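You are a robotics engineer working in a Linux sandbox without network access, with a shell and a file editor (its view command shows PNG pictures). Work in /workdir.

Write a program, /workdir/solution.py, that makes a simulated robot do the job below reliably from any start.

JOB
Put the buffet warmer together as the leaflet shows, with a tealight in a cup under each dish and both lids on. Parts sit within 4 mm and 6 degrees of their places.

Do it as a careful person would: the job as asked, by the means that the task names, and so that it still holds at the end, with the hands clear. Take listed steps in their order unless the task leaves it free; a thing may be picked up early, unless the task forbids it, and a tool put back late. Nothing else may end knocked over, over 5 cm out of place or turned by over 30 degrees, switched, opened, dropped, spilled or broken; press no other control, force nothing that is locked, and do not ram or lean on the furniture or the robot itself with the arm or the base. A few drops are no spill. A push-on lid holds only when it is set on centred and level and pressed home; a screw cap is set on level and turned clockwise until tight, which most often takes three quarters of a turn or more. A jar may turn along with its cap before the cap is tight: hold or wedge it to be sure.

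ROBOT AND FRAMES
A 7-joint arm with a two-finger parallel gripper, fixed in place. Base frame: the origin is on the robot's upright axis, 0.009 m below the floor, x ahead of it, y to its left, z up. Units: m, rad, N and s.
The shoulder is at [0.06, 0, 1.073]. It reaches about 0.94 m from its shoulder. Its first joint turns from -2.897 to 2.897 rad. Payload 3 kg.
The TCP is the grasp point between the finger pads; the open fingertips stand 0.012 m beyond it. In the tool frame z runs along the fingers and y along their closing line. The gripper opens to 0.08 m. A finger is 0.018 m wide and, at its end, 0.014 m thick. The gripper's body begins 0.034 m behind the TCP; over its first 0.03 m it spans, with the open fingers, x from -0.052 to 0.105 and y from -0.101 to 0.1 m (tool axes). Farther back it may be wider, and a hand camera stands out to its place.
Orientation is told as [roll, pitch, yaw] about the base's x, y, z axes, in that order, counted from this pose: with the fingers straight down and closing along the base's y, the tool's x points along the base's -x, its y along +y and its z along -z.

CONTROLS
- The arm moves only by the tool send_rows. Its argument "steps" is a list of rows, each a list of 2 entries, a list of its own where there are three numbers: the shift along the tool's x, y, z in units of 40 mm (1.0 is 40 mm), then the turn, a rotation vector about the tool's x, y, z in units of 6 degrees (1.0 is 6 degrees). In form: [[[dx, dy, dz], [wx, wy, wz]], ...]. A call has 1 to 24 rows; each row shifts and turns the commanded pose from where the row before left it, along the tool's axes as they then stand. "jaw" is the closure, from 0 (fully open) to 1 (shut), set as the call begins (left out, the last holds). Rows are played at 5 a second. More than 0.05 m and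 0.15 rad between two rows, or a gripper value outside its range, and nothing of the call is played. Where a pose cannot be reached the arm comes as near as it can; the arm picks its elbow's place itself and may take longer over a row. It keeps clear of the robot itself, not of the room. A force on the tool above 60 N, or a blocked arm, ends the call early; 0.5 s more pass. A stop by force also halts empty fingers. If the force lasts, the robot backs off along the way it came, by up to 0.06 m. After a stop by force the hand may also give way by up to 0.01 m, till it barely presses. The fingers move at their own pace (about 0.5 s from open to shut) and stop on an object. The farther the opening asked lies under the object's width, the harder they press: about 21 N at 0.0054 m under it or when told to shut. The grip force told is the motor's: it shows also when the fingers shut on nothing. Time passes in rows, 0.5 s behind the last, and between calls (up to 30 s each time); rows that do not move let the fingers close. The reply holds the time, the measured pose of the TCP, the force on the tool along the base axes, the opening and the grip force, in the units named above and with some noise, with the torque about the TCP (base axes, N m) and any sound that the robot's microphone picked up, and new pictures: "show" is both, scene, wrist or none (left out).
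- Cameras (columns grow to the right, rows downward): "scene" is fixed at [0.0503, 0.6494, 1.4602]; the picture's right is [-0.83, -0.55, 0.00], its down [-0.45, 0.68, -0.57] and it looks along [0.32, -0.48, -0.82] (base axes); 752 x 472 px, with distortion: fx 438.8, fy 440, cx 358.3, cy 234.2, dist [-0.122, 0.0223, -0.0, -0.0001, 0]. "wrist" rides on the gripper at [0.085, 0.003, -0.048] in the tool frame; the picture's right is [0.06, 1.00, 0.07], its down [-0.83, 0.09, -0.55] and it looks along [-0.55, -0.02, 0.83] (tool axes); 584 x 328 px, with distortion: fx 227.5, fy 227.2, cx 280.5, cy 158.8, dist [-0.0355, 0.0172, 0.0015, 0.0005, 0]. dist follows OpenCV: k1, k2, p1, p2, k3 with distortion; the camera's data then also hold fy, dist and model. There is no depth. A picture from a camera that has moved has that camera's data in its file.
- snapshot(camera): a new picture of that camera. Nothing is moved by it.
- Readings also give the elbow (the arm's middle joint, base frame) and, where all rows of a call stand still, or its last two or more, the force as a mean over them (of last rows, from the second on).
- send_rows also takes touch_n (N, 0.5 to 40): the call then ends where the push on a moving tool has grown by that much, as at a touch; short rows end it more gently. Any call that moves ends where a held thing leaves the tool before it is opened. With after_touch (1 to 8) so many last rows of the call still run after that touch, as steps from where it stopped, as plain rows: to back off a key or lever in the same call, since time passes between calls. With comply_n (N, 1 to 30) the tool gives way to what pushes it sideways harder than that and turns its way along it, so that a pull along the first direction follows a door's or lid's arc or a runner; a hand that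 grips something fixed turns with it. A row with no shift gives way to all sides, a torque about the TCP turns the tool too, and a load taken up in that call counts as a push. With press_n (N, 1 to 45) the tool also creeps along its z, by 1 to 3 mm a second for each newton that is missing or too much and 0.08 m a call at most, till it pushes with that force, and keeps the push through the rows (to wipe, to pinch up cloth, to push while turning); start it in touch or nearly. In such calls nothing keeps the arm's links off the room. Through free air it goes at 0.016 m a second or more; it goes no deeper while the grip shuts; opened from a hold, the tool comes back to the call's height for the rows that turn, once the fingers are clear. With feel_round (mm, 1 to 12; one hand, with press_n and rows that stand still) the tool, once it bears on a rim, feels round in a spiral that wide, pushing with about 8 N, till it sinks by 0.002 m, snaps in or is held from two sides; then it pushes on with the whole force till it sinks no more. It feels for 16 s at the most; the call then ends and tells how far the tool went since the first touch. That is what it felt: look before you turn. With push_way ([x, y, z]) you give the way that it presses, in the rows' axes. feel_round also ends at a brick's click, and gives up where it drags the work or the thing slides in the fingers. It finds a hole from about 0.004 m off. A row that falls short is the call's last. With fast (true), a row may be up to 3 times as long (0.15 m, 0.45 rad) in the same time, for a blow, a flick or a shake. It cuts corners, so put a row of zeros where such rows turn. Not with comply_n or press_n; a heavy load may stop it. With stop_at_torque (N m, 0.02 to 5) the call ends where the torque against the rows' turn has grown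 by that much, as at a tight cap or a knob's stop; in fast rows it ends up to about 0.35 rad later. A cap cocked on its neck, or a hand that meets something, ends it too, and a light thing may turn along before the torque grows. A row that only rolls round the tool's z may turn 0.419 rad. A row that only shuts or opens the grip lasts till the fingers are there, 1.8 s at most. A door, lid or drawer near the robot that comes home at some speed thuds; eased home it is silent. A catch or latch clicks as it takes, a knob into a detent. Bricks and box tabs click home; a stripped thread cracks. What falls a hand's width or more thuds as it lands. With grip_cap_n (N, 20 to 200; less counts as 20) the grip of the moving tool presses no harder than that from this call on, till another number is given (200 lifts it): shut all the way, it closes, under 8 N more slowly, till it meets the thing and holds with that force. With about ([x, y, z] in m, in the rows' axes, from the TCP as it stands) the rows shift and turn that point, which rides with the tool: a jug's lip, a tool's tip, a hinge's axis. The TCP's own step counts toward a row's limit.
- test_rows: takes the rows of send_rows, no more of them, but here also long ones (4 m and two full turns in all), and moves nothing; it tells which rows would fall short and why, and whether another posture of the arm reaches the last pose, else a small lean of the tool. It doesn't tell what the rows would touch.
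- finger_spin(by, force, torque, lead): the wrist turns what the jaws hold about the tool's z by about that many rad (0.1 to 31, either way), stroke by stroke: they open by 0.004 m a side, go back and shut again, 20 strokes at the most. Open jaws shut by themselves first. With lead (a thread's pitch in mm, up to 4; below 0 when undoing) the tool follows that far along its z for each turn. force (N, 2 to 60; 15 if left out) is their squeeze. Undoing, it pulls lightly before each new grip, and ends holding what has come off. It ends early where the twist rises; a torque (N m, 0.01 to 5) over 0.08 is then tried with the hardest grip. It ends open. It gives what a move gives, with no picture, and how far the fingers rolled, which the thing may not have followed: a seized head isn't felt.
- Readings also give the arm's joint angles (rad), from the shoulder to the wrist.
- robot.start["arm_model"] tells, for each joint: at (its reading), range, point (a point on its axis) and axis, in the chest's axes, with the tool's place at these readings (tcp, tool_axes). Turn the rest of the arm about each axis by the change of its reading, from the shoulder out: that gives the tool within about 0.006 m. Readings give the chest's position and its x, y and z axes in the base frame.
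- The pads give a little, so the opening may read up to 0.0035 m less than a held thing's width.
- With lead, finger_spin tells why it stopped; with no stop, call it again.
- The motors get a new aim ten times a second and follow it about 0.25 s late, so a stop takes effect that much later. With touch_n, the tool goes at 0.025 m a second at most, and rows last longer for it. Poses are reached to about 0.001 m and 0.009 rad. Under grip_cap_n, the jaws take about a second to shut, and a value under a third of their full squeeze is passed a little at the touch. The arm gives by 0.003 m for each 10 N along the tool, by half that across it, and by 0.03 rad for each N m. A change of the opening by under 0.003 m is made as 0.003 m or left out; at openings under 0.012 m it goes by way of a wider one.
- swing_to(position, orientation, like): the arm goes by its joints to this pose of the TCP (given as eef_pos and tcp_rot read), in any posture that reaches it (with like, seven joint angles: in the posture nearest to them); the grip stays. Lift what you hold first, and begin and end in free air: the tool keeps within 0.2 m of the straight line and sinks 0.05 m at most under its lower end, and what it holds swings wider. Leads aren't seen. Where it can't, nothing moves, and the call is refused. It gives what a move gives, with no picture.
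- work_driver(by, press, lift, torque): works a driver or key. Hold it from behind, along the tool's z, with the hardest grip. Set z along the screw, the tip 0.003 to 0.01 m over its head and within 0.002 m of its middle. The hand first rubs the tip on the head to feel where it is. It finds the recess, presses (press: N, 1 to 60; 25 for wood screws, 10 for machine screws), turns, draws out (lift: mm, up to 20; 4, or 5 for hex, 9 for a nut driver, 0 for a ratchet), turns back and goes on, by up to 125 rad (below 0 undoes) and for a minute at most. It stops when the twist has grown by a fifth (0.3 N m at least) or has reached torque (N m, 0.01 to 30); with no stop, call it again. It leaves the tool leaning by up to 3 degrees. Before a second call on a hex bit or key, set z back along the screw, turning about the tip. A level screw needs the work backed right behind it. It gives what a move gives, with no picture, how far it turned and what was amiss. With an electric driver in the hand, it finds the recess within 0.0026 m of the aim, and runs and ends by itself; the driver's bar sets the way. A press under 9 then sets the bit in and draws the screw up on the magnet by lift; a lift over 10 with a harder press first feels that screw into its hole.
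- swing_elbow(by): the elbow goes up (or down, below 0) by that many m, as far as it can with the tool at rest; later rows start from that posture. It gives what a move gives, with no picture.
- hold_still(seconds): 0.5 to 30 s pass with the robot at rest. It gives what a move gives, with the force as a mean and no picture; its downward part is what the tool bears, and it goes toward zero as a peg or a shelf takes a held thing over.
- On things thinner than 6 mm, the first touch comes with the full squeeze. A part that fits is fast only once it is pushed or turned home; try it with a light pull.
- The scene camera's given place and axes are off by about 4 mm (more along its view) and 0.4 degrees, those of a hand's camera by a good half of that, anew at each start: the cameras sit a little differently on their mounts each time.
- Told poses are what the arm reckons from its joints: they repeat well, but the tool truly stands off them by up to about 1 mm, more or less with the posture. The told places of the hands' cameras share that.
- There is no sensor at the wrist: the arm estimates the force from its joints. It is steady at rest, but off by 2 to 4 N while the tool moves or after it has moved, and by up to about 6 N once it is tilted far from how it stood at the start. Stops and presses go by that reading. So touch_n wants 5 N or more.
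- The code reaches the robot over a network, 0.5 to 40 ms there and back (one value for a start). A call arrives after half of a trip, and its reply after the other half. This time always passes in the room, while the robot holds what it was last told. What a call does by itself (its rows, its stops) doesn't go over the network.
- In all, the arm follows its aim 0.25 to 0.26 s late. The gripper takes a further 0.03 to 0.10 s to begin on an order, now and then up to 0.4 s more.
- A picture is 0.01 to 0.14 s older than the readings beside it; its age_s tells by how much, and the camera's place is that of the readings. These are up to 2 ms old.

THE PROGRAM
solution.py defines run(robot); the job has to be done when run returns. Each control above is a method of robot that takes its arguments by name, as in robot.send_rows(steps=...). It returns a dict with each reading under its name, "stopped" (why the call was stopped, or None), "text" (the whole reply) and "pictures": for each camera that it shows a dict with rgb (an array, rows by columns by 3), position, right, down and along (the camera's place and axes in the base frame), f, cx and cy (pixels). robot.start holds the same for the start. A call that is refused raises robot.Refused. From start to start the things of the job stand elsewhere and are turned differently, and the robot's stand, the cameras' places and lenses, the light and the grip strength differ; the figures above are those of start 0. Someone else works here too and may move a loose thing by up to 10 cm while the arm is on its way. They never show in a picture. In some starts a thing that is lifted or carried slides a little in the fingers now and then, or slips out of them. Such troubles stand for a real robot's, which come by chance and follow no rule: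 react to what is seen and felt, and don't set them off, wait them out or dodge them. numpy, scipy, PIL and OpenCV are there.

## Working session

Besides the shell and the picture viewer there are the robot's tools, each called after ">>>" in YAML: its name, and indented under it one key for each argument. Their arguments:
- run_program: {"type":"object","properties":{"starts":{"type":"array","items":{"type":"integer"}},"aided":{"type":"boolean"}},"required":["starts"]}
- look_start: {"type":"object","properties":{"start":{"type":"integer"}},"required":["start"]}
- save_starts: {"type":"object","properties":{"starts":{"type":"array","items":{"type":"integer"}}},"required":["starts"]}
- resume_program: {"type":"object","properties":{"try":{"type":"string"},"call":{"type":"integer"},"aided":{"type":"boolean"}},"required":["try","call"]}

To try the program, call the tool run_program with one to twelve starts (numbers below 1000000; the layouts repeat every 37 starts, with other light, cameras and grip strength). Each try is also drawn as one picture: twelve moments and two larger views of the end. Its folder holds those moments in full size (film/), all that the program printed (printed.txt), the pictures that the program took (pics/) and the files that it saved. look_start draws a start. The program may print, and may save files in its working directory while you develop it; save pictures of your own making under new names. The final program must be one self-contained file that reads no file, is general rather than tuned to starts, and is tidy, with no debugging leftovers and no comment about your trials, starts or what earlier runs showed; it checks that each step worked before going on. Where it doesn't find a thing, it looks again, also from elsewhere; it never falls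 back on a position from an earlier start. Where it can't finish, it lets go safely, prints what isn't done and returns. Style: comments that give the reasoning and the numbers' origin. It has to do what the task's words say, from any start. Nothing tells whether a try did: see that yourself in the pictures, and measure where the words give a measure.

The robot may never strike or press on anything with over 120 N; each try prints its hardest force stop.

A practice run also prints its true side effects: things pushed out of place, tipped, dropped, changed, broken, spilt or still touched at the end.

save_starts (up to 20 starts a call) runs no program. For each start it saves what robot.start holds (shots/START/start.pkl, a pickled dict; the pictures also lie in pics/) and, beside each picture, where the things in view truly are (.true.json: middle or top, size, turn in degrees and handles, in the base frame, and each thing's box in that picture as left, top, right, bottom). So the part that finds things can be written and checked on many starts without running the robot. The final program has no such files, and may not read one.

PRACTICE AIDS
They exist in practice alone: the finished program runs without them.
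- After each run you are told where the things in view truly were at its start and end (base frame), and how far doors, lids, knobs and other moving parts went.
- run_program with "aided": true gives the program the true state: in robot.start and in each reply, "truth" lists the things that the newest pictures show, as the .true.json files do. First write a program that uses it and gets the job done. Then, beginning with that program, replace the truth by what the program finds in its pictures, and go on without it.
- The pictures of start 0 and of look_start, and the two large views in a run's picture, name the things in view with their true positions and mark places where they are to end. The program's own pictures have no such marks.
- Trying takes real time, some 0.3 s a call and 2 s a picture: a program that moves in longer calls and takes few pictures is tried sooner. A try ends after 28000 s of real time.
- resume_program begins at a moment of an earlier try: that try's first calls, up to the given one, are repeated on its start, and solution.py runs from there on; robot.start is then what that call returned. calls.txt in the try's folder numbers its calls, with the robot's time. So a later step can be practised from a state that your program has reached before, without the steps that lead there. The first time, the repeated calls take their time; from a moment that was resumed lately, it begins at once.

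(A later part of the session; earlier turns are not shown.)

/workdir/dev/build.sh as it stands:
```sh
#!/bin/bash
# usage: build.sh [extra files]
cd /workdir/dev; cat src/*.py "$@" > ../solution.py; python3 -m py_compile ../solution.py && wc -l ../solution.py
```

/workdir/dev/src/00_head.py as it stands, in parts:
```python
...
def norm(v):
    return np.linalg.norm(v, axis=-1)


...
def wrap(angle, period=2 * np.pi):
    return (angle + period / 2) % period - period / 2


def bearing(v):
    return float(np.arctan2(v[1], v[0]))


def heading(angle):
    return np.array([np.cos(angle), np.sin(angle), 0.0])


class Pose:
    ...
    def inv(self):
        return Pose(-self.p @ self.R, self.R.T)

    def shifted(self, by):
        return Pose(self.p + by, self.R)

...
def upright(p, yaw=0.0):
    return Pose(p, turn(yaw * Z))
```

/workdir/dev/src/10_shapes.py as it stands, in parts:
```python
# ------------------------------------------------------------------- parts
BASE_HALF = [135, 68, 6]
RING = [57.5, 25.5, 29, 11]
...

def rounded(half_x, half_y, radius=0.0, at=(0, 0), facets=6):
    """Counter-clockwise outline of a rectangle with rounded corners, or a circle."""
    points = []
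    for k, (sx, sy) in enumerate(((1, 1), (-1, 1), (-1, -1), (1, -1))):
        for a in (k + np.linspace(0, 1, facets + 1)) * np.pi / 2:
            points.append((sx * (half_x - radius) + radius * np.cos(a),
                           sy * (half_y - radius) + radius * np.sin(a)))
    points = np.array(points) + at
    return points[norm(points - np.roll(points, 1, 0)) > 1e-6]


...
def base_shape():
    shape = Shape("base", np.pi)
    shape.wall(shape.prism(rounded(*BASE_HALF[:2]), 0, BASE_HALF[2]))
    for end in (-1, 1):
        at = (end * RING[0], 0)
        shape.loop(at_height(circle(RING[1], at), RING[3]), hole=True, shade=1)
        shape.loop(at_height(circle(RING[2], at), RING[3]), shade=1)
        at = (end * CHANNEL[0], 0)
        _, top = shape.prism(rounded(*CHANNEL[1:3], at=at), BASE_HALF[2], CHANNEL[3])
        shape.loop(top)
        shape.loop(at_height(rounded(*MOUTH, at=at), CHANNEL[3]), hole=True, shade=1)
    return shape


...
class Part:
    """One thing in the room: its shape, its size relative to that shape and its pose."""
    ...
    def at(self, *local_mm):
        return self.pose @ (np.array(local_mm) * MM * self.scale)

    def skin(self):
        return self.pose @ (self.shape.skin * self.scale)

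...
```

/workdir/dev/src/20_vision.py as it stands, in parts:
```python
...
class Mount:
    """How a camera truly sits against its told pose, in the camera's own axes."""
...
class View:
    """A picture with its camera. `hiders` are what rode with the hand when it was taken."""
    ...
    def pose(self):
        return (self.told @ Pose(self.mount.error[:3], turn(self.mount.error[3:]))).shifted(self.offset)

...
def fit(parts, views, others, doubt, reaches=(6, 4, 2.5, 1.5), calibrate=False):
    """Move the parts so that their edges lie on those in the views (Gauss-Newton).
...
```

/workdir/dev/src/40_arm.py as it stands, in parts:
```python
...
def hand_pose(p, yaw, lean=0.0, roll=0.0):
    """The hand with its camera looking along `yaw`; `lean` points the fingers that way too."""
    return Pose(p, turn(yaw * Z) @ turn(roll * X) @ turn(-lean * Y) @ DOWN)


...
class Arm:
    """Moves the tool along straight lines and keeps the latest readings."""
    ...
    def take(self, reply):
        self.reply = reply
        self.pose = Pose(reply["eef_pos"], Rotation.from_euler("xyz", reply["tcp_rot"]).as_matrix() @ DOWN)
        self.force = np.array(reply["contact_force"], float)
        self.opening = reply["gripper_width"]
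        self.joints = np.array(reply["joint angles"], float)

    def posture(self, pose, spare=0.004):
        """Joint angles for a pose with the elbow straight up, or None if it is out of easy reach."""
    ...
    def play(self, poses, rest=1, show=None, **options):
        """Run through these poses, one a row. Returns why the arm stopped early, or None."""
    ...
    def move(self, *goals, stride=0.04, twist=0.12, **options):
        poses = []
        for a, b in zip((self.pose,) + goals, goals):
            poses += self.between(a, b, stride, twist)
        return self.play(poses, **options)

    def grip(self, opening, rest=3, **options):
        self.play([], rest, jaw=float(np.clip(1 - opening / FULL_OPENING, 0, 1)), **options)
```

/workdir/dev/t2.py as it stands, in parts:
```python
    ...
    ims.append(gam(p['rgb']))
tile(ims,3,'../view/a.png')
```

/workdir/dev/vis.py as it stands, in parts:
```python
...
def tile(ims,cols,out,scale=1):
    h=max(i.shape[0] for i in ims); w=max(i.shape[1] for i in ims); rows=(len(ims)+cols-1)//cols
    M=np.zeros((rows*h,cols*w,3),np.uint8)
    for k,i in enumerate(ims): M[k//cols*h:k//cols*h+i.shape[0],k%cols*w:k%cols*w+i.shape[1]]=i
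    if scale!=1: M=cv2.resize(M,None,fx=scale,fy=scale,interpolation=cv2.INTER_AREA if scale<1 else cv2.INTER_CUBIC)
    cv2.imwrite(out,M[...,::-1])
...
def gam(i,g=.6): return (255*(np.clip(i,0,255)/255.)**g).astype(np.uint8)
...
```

View /workdir/view/a.png

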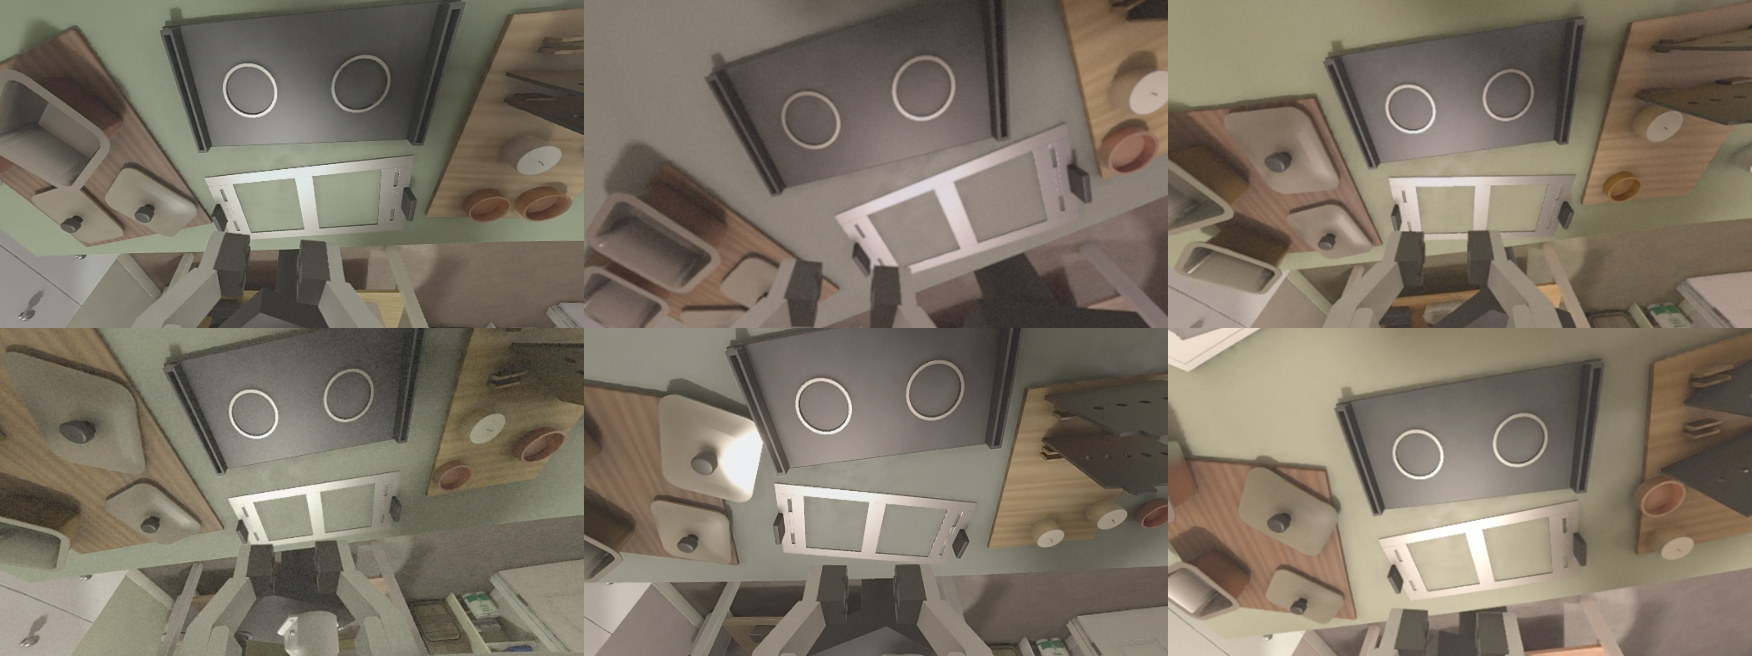

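```bash
cd /workdir/dev; python3 - <<'E'
import re
s=open('src/10_shapes.py').read()
a=s.index('BASE_HALF ='); b=s.index('def rounded')
s=s[:a]+'''BASE_HALF = [134.5, 67.6, 7.6, 1.5]
RING = [57, 25.8, 29.1, 12.4]
CHANNEL = [122, 5.8, 65, 26.2]
MOUTH = [3.1, 61.1]
FRAME_HALF = [140, 70, 2]
OPENING = [57, 45.3, 53.8]
SLOT = [122, 34, 2.7, 12.5]
HANDLE = [136.2, 3.3, 19.4, 28.5]
PANEL = [59.85, 1.5, 97.5, 2]
TAB = [34, 10.8, 108.4, 3.4]
FLANGE = [54.1, 62.6, 22, 49.2]
BOWL = [44.9, 53.4, 13]
BOWL_FOOT = [41, 49, 8]
LID = [52.15, 60.6, 20.2, 8.5]
KNOB = [11.5, 19, 32.2, 1.2]
CUP = [24, 21, 15.2, 23.9]
LIGHT = [18.75, 23.4]


'''+s[b:]
s=s.replace("rounded(*BASE_HALF[:2]), 0, BASE_HALF[2])","rounded(*BASE_HALF[:2]), BASE_HALF[3], BASE_HALF[2])")
open('src/10_shapes.py','w').write(s)
E
cat > x_common.py <<'E'
import pickle
np.set_printoptions(suppress=True,linewidth=200,precision=4)
NAMES={'warmer base':'base','top frame':'frame','side panel':'panel','burner cup':'cup','tealight':'tealight','small steel dish':'dish','small steel lid':'lid'}
def truth_parts(T):
    sc=[t['size'][0]/.28 for t in T if t['name']=='top frame'][0]
    return [Part(NAMES[t['name']],upright([*t['centre'][:2],t['foot_top_z'][0]],np.radians(t['yaw'])),sc) for t in T if t['name'] in NAMES]
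class Ex:
    def __init__(s,robot):
        s.arm=Arm(robot); s.robot=robot; s.log=[('start',robot.start)]
        s.parts=truth_parts(robot.start['truth']); s.base=s.get('base')[0]; s.sc=s.base.scale
        c=s.base.pose.p; az=bearing(c-s.arm.shoulder); s.a=az+wrap(s.base.pose.yaw+np.pi/2-az,np.pi)
        s.base.pose=upright(c,s.a+np.pi/2)
        s.cam=s.arm.pose.inv()@np.array(robot.start['pictures']['wrist']['position']); s.m=Mount(.003,.005)
    def get(s,n): return [p for p in s.parts if p.name==n]
    def pic(s,tag,show='wrist',name=None):
        s.arm.play([],2,show=show); s.log.append((tag,s.arm.reply)); r=s.arm.reply
        print(tag,'tcp',((s.base.pose.inv()@s.arm.pose.p)*1000).round(1),'w',r['gripper_width'],r['grasp_force'],'F',r.get('mean force'),r['wrist_torque'])
        for t in r['truth']:
            if NAMES.get(t['name'])==name and name and norm(np.array(t['centre'])[:2]-s.arm.pose.p[:2])<.16: print('     ',((s.base.pose.inv()@t['centre'])*1000).round(1),(np.array(t['foot_top_z'])-s.base.pose.p[2]).round(4)*1000,round(wrap(t['yaw']-np.degrees(s.base.pose.yaw),180),1),t['tilt'])
        return View(r['pictures']['wrist'],s.m)
    def survey(s):
        u=heading(s.a); v=heading(s.a+np.pi/2); V=[]
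        for du,dv,h,yaw,lean,roll in ((-.27,.33,.33,0,0,0),(-.03,.15,.25,-1.3,0,0),(-.17,0,.17,0,.3,0),(-.27,-.3,.33,0,0,0),(-.03,-.45,.33,1.57,0,0),(-.03,-.15,.25,1.57,0,0),(.07,0,.25,3.0,0,0)):
            g=hand_pose((0,0,0),s.a+yaw,lean,roll); g=g.shifted(s.base.pose.p+du*u+dv*v+h*Z-g@s.cam)
            for k in range(12):
                if s.arm.posture(g,.01) is not None or lean or roll: break
                g=g.shifted(-.02*heading(bearing(g.p-s.arm.shoulder)))
            s.arm.move(g); s.arm.play([],2,show='wrist'); s.log.append(('survey',s.arm.reply)); V.append(View(s.arm.reply['pictures']['wrist'],s.m))
        fit(s.parts,V,s.parts,[.003,.003,.003,.002,.002,.02],(8,6,4,3,2,1.5),True); print('mount',s.m.error*1000,s.base.scale); s.sc=s.base.scale
    def settle(s,g,n=3,**o):
        for i in range(n):
            st=s.arm.move(g,stride=.01,**o)
            if st or norm(g.p-s.arm.pose.p)<.0005: break
        return st
    def over(s,g,h=.24):
        z=s.base.pose.p[2]+h; p=s.arm.pose
        st=s.arm.move(p.shifted(Z*max(0,z-p.p[2])),g.shifted(Z*(z-g.p[2])))
        if st: print('over stop',st)
    def pick(s,part,g,op,h=.24,**o):
        s.over(g,h); s.arm.grip(op); print(s.arm.move(g.shifted(.03*Z)),s.settle(g.shifted(.02*Z)),s.settle(g,touch_n=8),s.arm.posture(g) is not None)
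        s.pic(part.name+'_pre',name=part.name); s.arm.grip(0,6,**o); s.pic(part.name+'_grip',name=part.name); rel=g.inv()@part.pose
        print(s.arm.move(g.shifted(.04*Z),stride=.008)); s.pic(part.name+'_lift','both',name=part.name); return rel
    def place(s,part,rel,goal,hover,op,h=.24,depth=.002):
        g=goal@rel.inv(); s.over(g,h); s.arm.move(g.shifted((hover+.01)*Z)); s.settle(g.shifted(hover*Z)); s.pic(part.name+'_hover',name=part.name)
        print(s.arm.move(g.shifted(-depth*Z),stride=.003,touch_n=6),(s.arm.pose.p-g.p)*1000); s.pic(part.name+'_down',name=part.name)
        s.arm.grip(op); s.arm.move(s.arm.pose.shifted(.06*Z),stride=.015); s.pic(part.name+'_done','both',name=part.name); part.pose=goal
    def near(s,yaw,want,period=np.pi): return want+wrap(yaw-want,period)
    def save(s): pickle.dump(s.log,open('log.pkl','wb'))
E
cat > x_man.py <<'E'
def run(robot):
    e=Ex(robot); e.survey(); b=e.base; sc=e.sc; arm=e.arm
    for n,z,h,dep in (('cup',8,.0145,-.0035),('tealight',10,.023,-.004)):
        for p,x in zip(e.get(n),(57,-57)):
            others=np.vstack([q.skin() for q in e.parts if q is not p])
            def clear(y):
                g=hand_pose(p.pose.p+h*Z,y); L=g.inv()@others
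                return min(norm(np.maximum(np.abs(L-c)-s,0)).min() for c,s in (((0,0,-.01),(.009,.046,.022)),((0,0,-.08),(.032,.102,.046)),((.09,0,-.06),(.02,.02,.025))))
            y=max(e.a+np.arange(-1.5,2.6,.2),key=clear); g=hand_pose(p.pose.p+h*Z,y); p.pose=upright(p.pose.p,y)
            rel=e.pick(p,g,.062 if n=='cup' else .052,grip_cap_n=20); e.place(p,rel,upright(b.at(x,0,z),e.a),.022,.058 if n=='cup' else .046,depth=dep)
    P=sorted(e.get('panel'),key=lambda p:norm(p.pose.p-arm.shoulder))
    for p,x in zip(P,(122,-122)):
        y=e.near(p.pose.yaw,e.a+1.4); p.pose=upright(p.pose.p,y); g=hand_pose(p.at(0,0,86),y)
        rel=e.pick(p,g,.014,grip_cap_n=200); e.place(p,rel,upright(b.at(x,0,8),e.a),.024,.02,h=.27)
    for x in (1,-1):
        e.over(hand_pose(b.at(122*x,0,0),e.a),.19); e.pic('panels',name='panel')
    f=e.get('frame')[0]; y=e.near(f.pose.yaw+np.pi/2,e.a); f.pose=upright(f.pose.p,y+np.pi/2)
    g=hand_pose(f.pose.p+.012*Z,y); e.over(g); arm.grip(.04); arm.move(g.shifted(.02*Z)); e.settle(g.shifted(.004*Z))
    print(arm.move(g.shifted(-.004*Z),stride=.001,touch_n=5),(arm.pose.p-g.p)*1000); e.pic('bar_pre',name='frame'); arm.grip(0,6); e.pic('bar_grip',name='frame')
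    print(arm.move(g.shifted(.02*Z),stride=.004)); e.pic('bar_lift','both',name='frame')
    print(arm.move(g.shifted(-.002*Z),stride=.002,touch_n=5)); arm.grip(.04)
    g=hand_pose(f.at(136.2,0,16),y); rel=e.pick(f,g,.02,h=.08)
    e.save()
E
./build.sh x_common.py x_man.py
```

```text
685 ../solution.py
```

>>> run_program:
  starts: [9]
  aided: true

```text
start 9: the program ran to its end; ended at 284 s after 174 calls; force stops 0; side effects: warmer frame is still touched; picture: runs/007_start9/film.png
truly, at the start (base frame, m): warmer base middle [0.567, 0.477, 0.75], turned -49.0 degrees; top frame middle [0.435, 0.37, 0.752], turned 124.0 degrees; side panel middle [0.724, 0.281, 0.798], turned 133.0 degrees; burner cup middle [0.577, 0.235, 0.752], turned 41.0 degrees; tealight middle [0.682, 0.085, 0.749], turned 30.0 degrees; small steel dish middle [0.236, 0.55, 0.769], turned 71.0 degrees; small steel lid middle [0.145, 0.682, 0.761], turned -171.0 degrees; side panel middle [0.748, 0.314, 0.798], turned 133.0 degrees; burner cup middle [0.661, 0.16, 0.752], turned 144.0 degrees; tealight middle [0.634, 0.267, 0.756], turned 79.0 degrees; small steel dish middle [0.364, 0.65, 0.769], turned -21.0 degrees; small steel lid middle [0.267, 0.769, 0.761], turned 103.0 degrees; serving board middle [0.274, 0.66, 0.741], turned -57.0 degrees
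truly, at the end (base frame, m): warmer base middle [0.567, 0.477, 0.75], turned -49.0 degrees; top frame middle [0.435, 0.37, 0.791], turned 124.0 degrees; side panel middle [0.49, 0.567, 0.799], turned 41.0 degrees; burner cup middle [0.53, 0.518, 0.753], turned 90.0 degrees; tealight middle [0.682, 0.085, 0.749], turned 30.0 degrees; small steel dish middle [0.228, 0.552, 0.769], turned 71.0 degrees; small steel lid middle [0.145, 0.682, 0.761], turned -171.0 degrees; side panel middle [0.644, 0.388, 0.799], turned 41.0 degrees; burner cup middle [0.682, 0.085, 0.768], turned 156.0 degrees; tealight middle [0.602, 0.435, 0.757], turned 70.0 degrees; small steel dish middle [0.364, 0.65, 0.769], turned -21.0 degrees; small steel lid middle [0.267, 0.769, 0.761], turned 103.0 degrees; serving board middle [0.274, 0.66, 0.741], turned -57.0 degrees; slotted board middle [0.677, 0.248, 0.749], turned -47.0 degrees
e None True
panel_pre tcp [-242.3  -31.5   91.1] w 0.0139 0.1 F [-1.25, -0.85, -1.61] [0.0, -0.25, 0.0]
      [-242.1  -31.5   60.6] [  7.4 112.4] 2.4 0
panel_grip tcp [-242.3  -31.5   91.2] w 0.0029 58.5 F [-1.26, -0.84, -1.55] [-0.02, -0.24, -0.02]
      [-242.1  -31.5   60.6] [  7.4 112.4] 2.4 0
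None
panel_lift tcp [-241.4  -31.1  129.9] w 0.0029 59.1 F [0.37, 0.08, -2.83] [-0.07, -0.04, -0.05]
      [-241.4  -30.7   98.6] [ 46.4 151.4] 2.4 0
panel_hover tcp [-118.2   -0.2  115.2] w 0.0029 59.0 F [1.32, -0.13, -2.03] [-0.03, 0.04, 0.07]
      [-118.2   -0.6   84.5] [ 31.4 136.4] -89.6 0
stopped in row 10: the force on the tool changed by as much as was asked; the commanded pose now lies on the row's line, as far along as the tool got [0.6197 0.0057 1.1021]
panel_down tcp [-118.4   -0.4   92.2] w 0.0029 59.6 F [0.3, -1.21, -1.37] [-0.05, 0.02, 0.09]
      [-118.2   -0.6   61.5] [  8.4 113.4] -89.6 0
panel_done tcp [-118.6   -1.1  152. ] w 0.0199 0.0 F [0.6, -0.67, -1.83] [0.15, 0.0, -0.13]
      [-118.2   -0.6   61.5] [  8.4 113.4] -89.6 0
panels tcp [118.8   0.8 190.1] w 0.0199 0.0 F [-0.03, -0.6, -1.9] [0.05, -0.09, 0.06]
      [117.9  -0.   61.4] [  8.4 113.4] -89.6 0
panels tcp [-118.3    1.1  189.5] w 0.0199 0.0 F [0.39, 0.67, -1.9] [-0.08, -0.04, 0.07]
      [-118.2   -0.6   61.5] [  8.4 113.4] -89.6 0
stopped in row 7: the force on the tool changed by as much as was asked; the commanded pose now lies on the row's line, as far along as the tool got [-0.1875  0.4845 -0.3664]
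bar_pre tcp [  4.8 170.   11.5] w 0.0399 0.0 F [0.4, 0.28, -0.91] [-0.02, -0.05, 0.13]
      [  4.  169.8  14.2] [-0.6 28.4] -6.6 0
bar_grip tcp [  4.8 170.   11.5] w 0.022 59.1 F [-0.61, -0.34, -1.03] [-0.06, -0.27, 0.06]
      [  4.  169.8  14.2] [-0.6 28.4] -6.6 0
None
bar_lift tcp [  4.  170.4  32. ] w 0.022 59.0 F [-0.82, 0.39, -3.08] [-0.1, -0.13, -0.05]
      [  3.3 170.5  34.2] [19.4 49.4] -5.6 0
stopped in row 13: the force on the tool changed by as much as was asked; the commanded pose now lies on the row's line, as far along as the tool got
None None None True
frame_pre tcp [135.  155.9  15.1] w 0.02 0.1 F [1.07, -0.04, -0.54] [0.01, -0.01, 0.05]
      [  3.9 171.2  14.2] [-0.6 28.4] -6.6 0
frame_grip tcp [135.  156.   15.1] w 0.0078 59.1 F [0.88, -0.12, -1.42] [-0.14, -0.19, 0.03]
      [  3.2 170.5  14.2] [-0.6 28.4] -6.6 0
None
frame_lift tcp [135.5 155.   55.4] w 0.0078 59.4 F [-0.42, -0.65, -3.49] [0.24, -0.05, -0.21]
      [  4.  169.9  53.2] [38.4 69.4] -6.6 0
```

```bash
cd /workdir; head -c 7000 runs/007_start9/printed.txt | cut -c1-150 | head -90; cd dev; cat > show.py <<'E'
from lib import *
import sys
L=pickle.load(open(f'../runs/{sys.argv[1]}/log.pkl','rb')); ims=[]
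for i,(t,o) in enumerate(L):
    if any(k in t for k in sys.argv[3:]):
        im=gam(o['pictures']['wrist']['rgb'],.7).copy(); cv2.putText(im,f'{i} {t}',(4,14),0,.5,(255,255,0)); ims.append(im)
tile(ims,int(sys.argv[2]),'../view/a.png',min(1,1900/584/int(sys.argv[2])))
E
python3 show.py 007_start9 4 _pre _lift _hover _done panels
```

```text
mount [ 0.8938  0.3415  5.0108 -4.0591  0.4345 -2.7807] 0.9678477200850818
None None None True
cup_pre tcp [-190.8  149.9   21.5] w 0.062 0.0 F [0.68, -0.36, -1.21] [0.03, 0.0, 0.01]
      [-190.9  149.7   14.3] [ 7.4 22.4] -89.6 0
      [-302.5  134.7   14.4] [ 7.4 22.4] 13.4 0
cup_grip tcp [-191.2  149.4   22. ] w 0.0456 16.3 F [0.6, -1.33, -0.04] [0.0, -0.01, -0.06]
      [-190.9  149.7   15.3] [ 7.4 22.4] -89.6 0
      [-302.5  134.7   14.4] [ 7.4 22.4] 13.4 0
None
cup_lift tcp [-190.   149.6   62.2] w 0.0456 16.2 F [-0.08, -1.19, -2.65] [0.14, -0.07, -0.04]
      [-189.5  149.9   55.3] [47.4 63.4] -89.6 1
      [-302.5  134.7   14.4] [ 7.4 22.4] 13.4 0
cup_hover tcp [55.4  0.  44. ] w 0.0454 16.8 F [0.37, 1.06, -2.99] [-0.24, 0.0, 0.11]
      [55.4  0.8 36.4] [28.4 45.4] -40.6 1
None [-0.1114 -0.1976  3.9582]
cup_down tcp [55.1  0.2 26.4] w 0.0454 17.0 F [0.6, -1.42, -2.27] [0.11, -0.08, 0.19]
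      [55.4  0.8 19.4] [10.4 27.4] -40.6 1
cup_done tcp [55.3  0.2 85.7] w 0.0584 0.1 F [-0.4, 0.16, -1.31] [-0.01, -0.18, -0.09]
      [54.6  1.4 15.4] [ 8.4 23.4] -40.6 0
None None None True
cup_pre tcp [-302.   135.1   22.4] w 0.0624 0.0 F [0.03, -1.48, -0.92] [0.18, -0.13, 0.2]
      [-302.5  134.7   14.4] [ 7.4 22.4] 13.4 0
cup_grip tcp [-302.   135.1   22.4] w 0.0452 17.3 F [0.03, -1.48, -0.89] [0.16, -0.12, 0.2]
      [-301.8  135.5   15.4] [ 7.4 22.4] 13.4 0
None
cup_lift tcp [-301.5  135.8   62.2] w 0.0452 16.8 F [-1.24, -0.94, -4.29] [0.09, -0.22, -0.14]
      [-301.8  135.5   54.4] [47.4 62.4] 13.4 0
cup_hover tcp [-54.8   0.6  46.3] w 0.0213 0.1 F [-0.48, -0.38, -1.75] [-0.01, -0.18, 0.15]
      [54.6  1.4 15.4] [ 8.4 23.4] -40.6 0
      [-55.9  -0.1  15.5] [ 8.4 23.4] -13.6 0
None [-0.267   0.2168  3.5084]
cup_down tcp [-54.9   0.2  25.8] w 0.0 44.4 F [0.34, -1.31, -1.34] [0.09, 0.01, 0.25]
      [54.6  1.4 15.4] [ 8.4 23.4] -40.6 0
      [-55.9  -0.1  15.5] [ 8.4 23.4] -13.6 0
cup_done tcp [-55.1   0.3  85.8] w 0.0118 0.0 F [-1.07, 0.25, -2.15] [-0.01, -0.23, -0.06]
      [54.6  1.4 15.4] [ 8.4 23.4] -40.6 0
      [-55.7  -1.4  76.5] [68.4 83.4] -14.6 0
None None stopped in row 2: the force on the tool changed by as much as was asked; the commanded pose now lies on the row's line, as far along as the 
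tealight_pre tcp [-373.4  167.    39.8] w 0.0122 0.0 F [-1.55, 0.61, -1.47] [-0.13, -0.33, 0.11]
      [-373.8  166.8   11.4] [-0.6 22.4] 79.4 0
tealight_grip tcp [-373.   167.4   39.8] w 0.0 0.1 F [-1.08, 0.24, -1.65] [-0.11, -0.26, 0.05]
      [-373.1  167.5   11.4] [-0.6 22.4] 79.4 0
None
tealight_lift tcp [-372.8  167.3   62.5] w 0.0 0.0 F [-0.79, -0.6, -2.79] [0.03, -0.29, -0.08]
      [-373.1  167.5   11.4] [-0.6 22.4] 79.4 0
tealight_hover tcp [55.   0.2 54.8] w 0.0 0.0 F [-0.72, -0.68, -0.74] [0.15, -0.21, 0.09]
None [-0.214  -0.1987  3.5225]
tealight_down tcp [55.2  0.3 36.3] w 0.0 0.2 F [-0.85, 0.6, -4.1] [-0.05, -0.23, 0.19]
tealight_done tcp [54.5  1.  96.5] w 0.0465 0.1 F [-0.14, -0.07, -1.85] [-0.04, 0.02, -0.19]
None None None True
tealight_pre tcp [-203.7   85.    30.6] w 0.0525 0.0 F [0.51, 0.45, -1.99] [0.03, -0.01, 0.03]
      [-203.7   85.6   18.4] [ 7.4 30.4] -51.6 0
tealight_grip tcp [-203.7   85.    30.6] w 0.0357 17.4 F [0.46, 0.74, -2.28] [-0.04, 0.01, 0.06]
      [-203.7   85.6   18.4] [ 7.4 30.4] -51.6 0
None
tealight_lift tcp [-202.5   85.4   69.8] w 0.0356 17.1 F [-0.13, -0.85, -3.3] [0.08, -0.02, 0.03]
      [-203.    86.4   58.4] [46.4 69.4] -51.6 0
tealight_hover tcp [-54.5   0.4  54.5] w 0.0356 16.5 F [-0.42, 0.43, -2.28] [-0.1, -0.13, 0.09]
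      [-54.6   1.5  41.4] [29.4 52.4] -60.6 0
None [ 0.4303 -0.1843  3.9727]
tealight_down tcp [-55.6  -0.   36.5] w 0.0356 16.2 F [-0.78, 0.2, -2.25] [-0.08, -0.21, 0.12]
      [-55.2   0.7  23.5] [11.4 35.4] -60.6 0
tealight_done tcp [-55.3   0.4  96.1] w 0.0455 0.0 F [-0.76, 0.55, -1.93] [-0.14, -0.19, -0.1]
      [-55.2   0.7  19.5] [ 8.4 31.4] -60.6 0
None None None True
panel_pre tcp [-251.4    7.9   91. ] w 0.0155 0.0 F [0.07, -0.91, -1.1] [0.07, -0.19, 0.12]
      [-251.5    8.2   60.5] [  7.4 112.4] 2.4 0
      [-242.1  -31.5   60.6] [  7.4 112.4] 2.4 0
panel_grip tcp [-251.4    7.9   91. ] w 0.0029 58.8 F [0.02, -0.97, -0.92] [0.05, -0.21, 0.11]
      [-251.5    8.2   60.5] [  7.4 112.4] 2.4 0
      [-242.1  -31.5   60.6] [  7.4 112.4] 2.4 0
None
panel_lift tcp [-251.2    8.2  130.4] w 0.0029 59.3 F [-0.01, -0.27, -3.47] [0.05, -0.19, -0.11]
      [-251.5    8.3   99.5] [ 46.4 152.4] 2.4 0
      [-242.1  -31.5   60.6] [  7.4 112.4] 2.4 0
panel_hover tcp [118.   -0.2 114.9] w 0.0029 58.9 F [-0.01, -0.74, -2.87] [0.05, -0.09, 0.16]
      [117.9   0.   83.4] [ 31.4 136.4] -89.6 0
stopped in row 10: the force on the tool changed by as much as was asked; the commanded pose now lies on the row's line, as far along as the tool got 
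panel_down tcp [118.1   0.2  92.1] w 0.0029 59.6 F [-0.3, -0.91, -0.97] [0.05, -0.13, 0.15]
      [117.9  -0.   61.4] [  8.4 113.4] -89.6 0
panel_done tcp [118.2   0.2 151.9] w 0.0199 0.0 F [0.27, 0.77, -1.12] [0.0, -0.05, -0.02]
      [117.9  -0.   61.4] [  8.4 113.4] -89.6 0
None None None True
panel_pre tcp [-242.3  -31.5   91.1] w 0.0139 0.1 F [-1.25, -0.85, -1.61] [0.0, -0.25, 0.0]
      [-242.1  -31.5   60.6] [  7.4 112.4] 2.4 0
panel_grip tcp [-242.3  -31.5   91.2] w 0.0029 58.5 F [-1.26, -0.84, -1.55] [-0.02, -0.24, -0.02]
      [-242.1  -31.5   60.6] [  7.4 112.4] 2.4 0
None
panel_lift tcp [-241.4  -31.1  129.9] w 0.0029 59.1 F [0.37, 0.08, -2.83] [-0.07, -0.04, -0.05]
      [-241.4  -30.7   98.6] [ 46.4 151.4] 2.4 0
```

View /workdir/view/a.png

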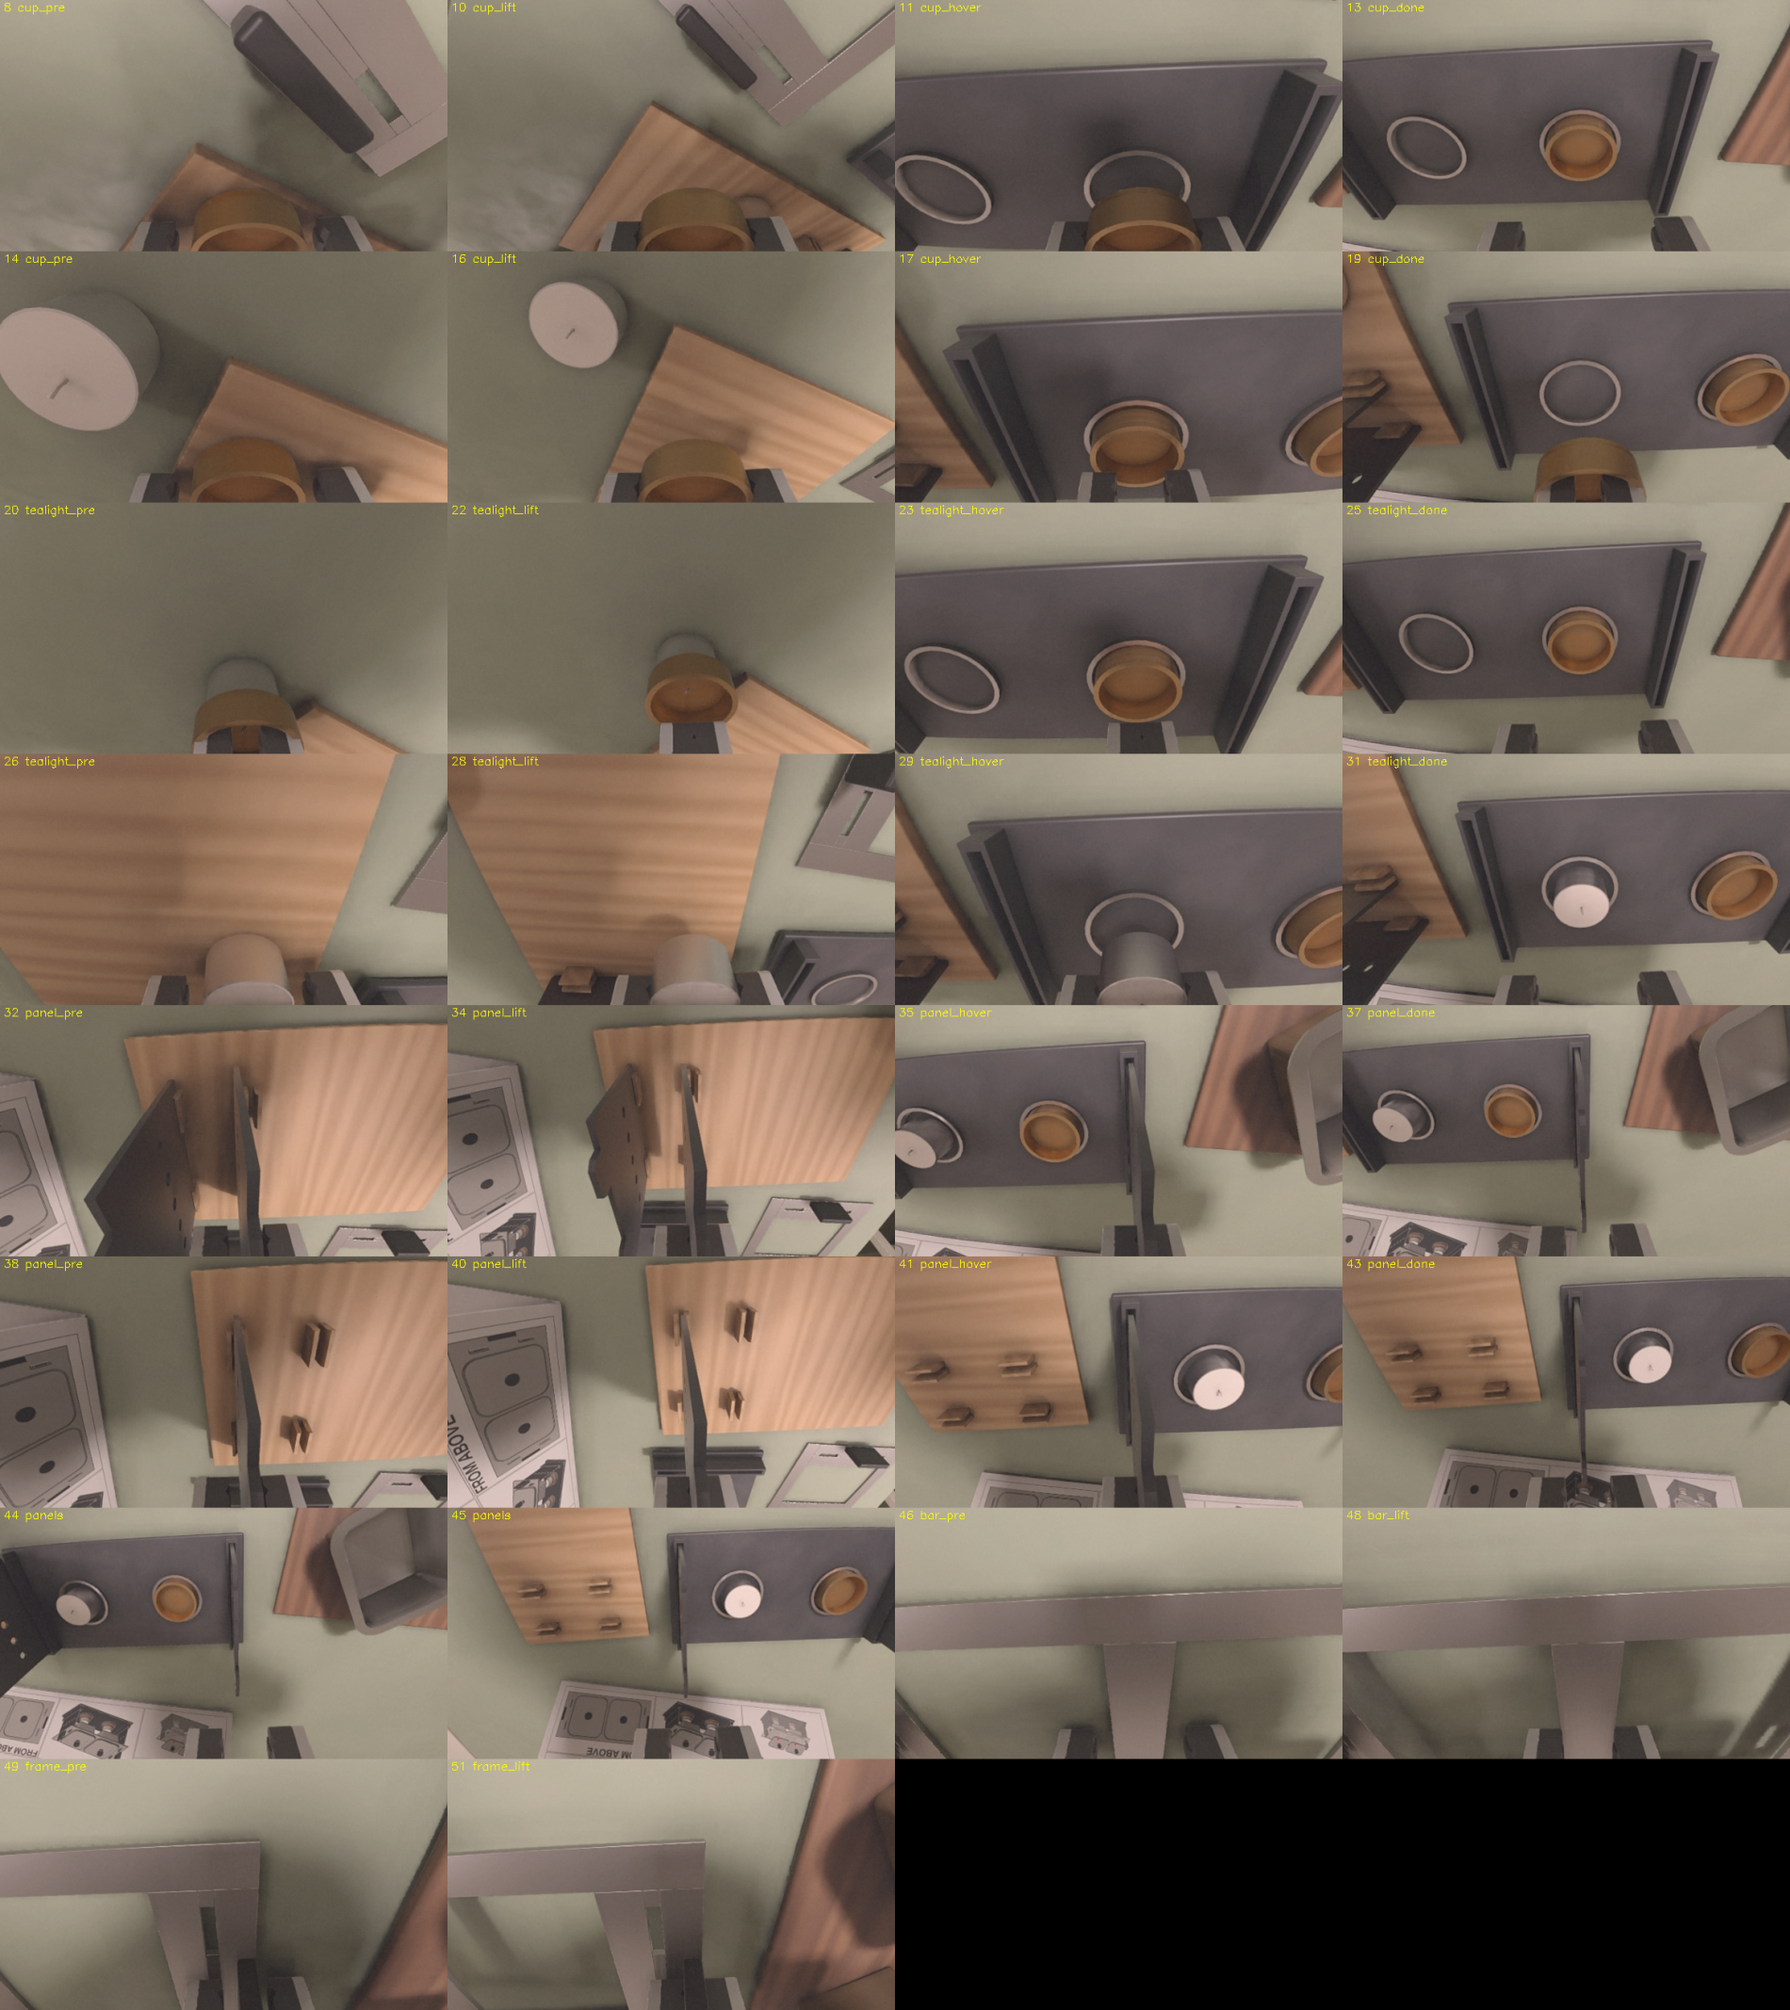

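```bash
cd /workdir/dev; sed -n 28,52p ../runs/007_start9/calls.txt | cut -c1-220; cat > x_hold.py <<'E'
def run(robot):
    e=Ex(robot); b=e.base; sc=e.sc; arm=e.arm
    def rel(name):
        arm.play([],2,show='wrist'); r=arm.reply; e.log.append((name,r))
        t=min([t for t in r['truth'] if NAMES.get(t['name'])==name],key=lambda t:norm(t['centre']-arm.pose.p),default=None)
        if t is None: return 'gone'
        return '%s t%d w%.1f f%.0f|'%(((arm.pose.inv()@t['centre'])*1000).round(1).tolist(),t['tilt'],arm.opening*1000,r['grasp_force'])
    def test(tag,p,g,op,shut=0,touch=False,**o):
        e.over(g,.2); arm.grip(op,grip_cap_n=200); arm.move(g.shifted(.03*Z)); e.settle(g.shifted(.015*Z)); e.settle(g,touch_n=8)
        if touch: arm.move(g.shifted(-.004*Z),stride=.001,touch_n=5); g=arm.pose
        arm.grip(shut,6,**o); out=[rel(p.name)]; arm.move(g.shifted(.012*Z),stride=.005); out.append(rel(p.name))
        for k in range(2):
            st=arm.play([g.shifted((.012+.03*(i%2))*Z) for i in range(23)]); arm.take(robot.hold_still(seconds=15)); out.append(rel(p.name)+str(st or ''))
        if arm.opening>.0003: arm.move(g,stride=.004,touch_n=8)
        else: arm.move(g.shifted(.06*Z))
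        arm.grip(op); arm.move(g.shifted(.06*Z),stride=.015); out.append(rel(p.name)); print(tag,*out)
        t=min([t for t in arm.reply['truth'] if NAMES.get(t['name'])==p.name],key=lambda t:norm(t['centre']-p.pose.p)); p.pose=upright([*t['centre'][:2],t['foot_top_z'][0]],e.near(np.radians(t['yaw']),p.pose.yaw))
    def best(p,h):
        others=np.vstack([q.skin() for q in e.parts if q is not p])
        def clear(y):
            g=hand_pose(p.pose.p+h*Z,y); L=g.inv()@others
            return min(norm(np.maximum(np.abs(L-c)-s,0)).min() for c,s in (((0,0,-.01),(.009,.046,.022)),((0,0,-.08),(.032,.102,.046)),((.09,0,-.06),(.02,.02,.025))))
        return max(e.a+np.arange(-1.2,2.6,.2),key=clear)
    near=lambda n:min(e.get(n),key=lambda p:norm(p.pose.p-arm.shoulder))
    p=near('cup'); y=best(p,.014)
    test('cup20',p,hand_pose(p.pose.p+.0145*Z,y),.062,grip_cap_n=20)
    test('cup60',p,hand_pose(p.pose.p+.0145*Z,y),.062,grip_cap_n=200)
    test('cuppos',p,hand_pose(p.pose.p+.0135*Z,y),.062,shut=.048*sc-.006,grip_cap_n=200)
    test('cupwall',p,hand_pose(p.pose.p+.017*Z+.0225*sc*heading(y+np.pi/2),y),.016,grip_cap_n=200)
    p=near('tealight'); y=best(p,.02)
    test('light20',p,hand_pose(p.pose.p+.023*Z,y),.052,grip_cap_n=20)
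    p=near('lid'); y=best(p,.026)
    test('lid',p,hand_pose(p.at(0,0,28),y),.04,grip_cap_n=200)
    p=near('dish'); y=e.near(p.pose.yaw+np.pi/2,e.a+.5); s=max((1,-1),key=lambda s:-norm(p.at(48*s,0,0)-arm.shoulder))
    test('dish',p,hand_pose(p.at(49*s,0,49),y),.03,grip_cap_n=200)
    test('dishtip',p,hand_pose(p.at(49*s,0,56),y),.03,grip_cap_n=200)
    f=e.get('frame')[0]; y=e.near(f.pose.yaw+np.pi/2,e.a); f.pose=upright(f.pose.p,y+np.pi/2)
    test('bar',f,hand_pose(f.pose.p+.013*Z,y),.04,touch=True)
    test('handle',f,hand_pose(f.at(-136.2,0,19),y),.02)
    e.save()
E
./build.sh x_common.py x_hold.py
```

```text
28 55.8 s send_rows
29 57.5 s send_rows
30 58.6 s send_rows
31 59.5 s send_rows
32 60.5 s send_rows
33 62.6 s send_rows
34 63.5 s send_rows
35 64.8 s send_rows
36 66.5 s send_rows
37 67.5 s send_rows
38 71.2 s send_rows
39 72.3 s send_rows
40 74.0 s send_rows
41 74.9 s send_rows
42 75.8 s send_rows
43 77.3 s send_rows
44 78.2 s send_rows
45 81.2 s send_rows
46 82.1 s send_rows
47 83.8 s send_rows
48 84.7 s send_rows
49 88.1 s send_rows
50 89.8 s send_rows
51 90.4 s send_rows
52 91.3 s send_rows
702 ../solution.py
```

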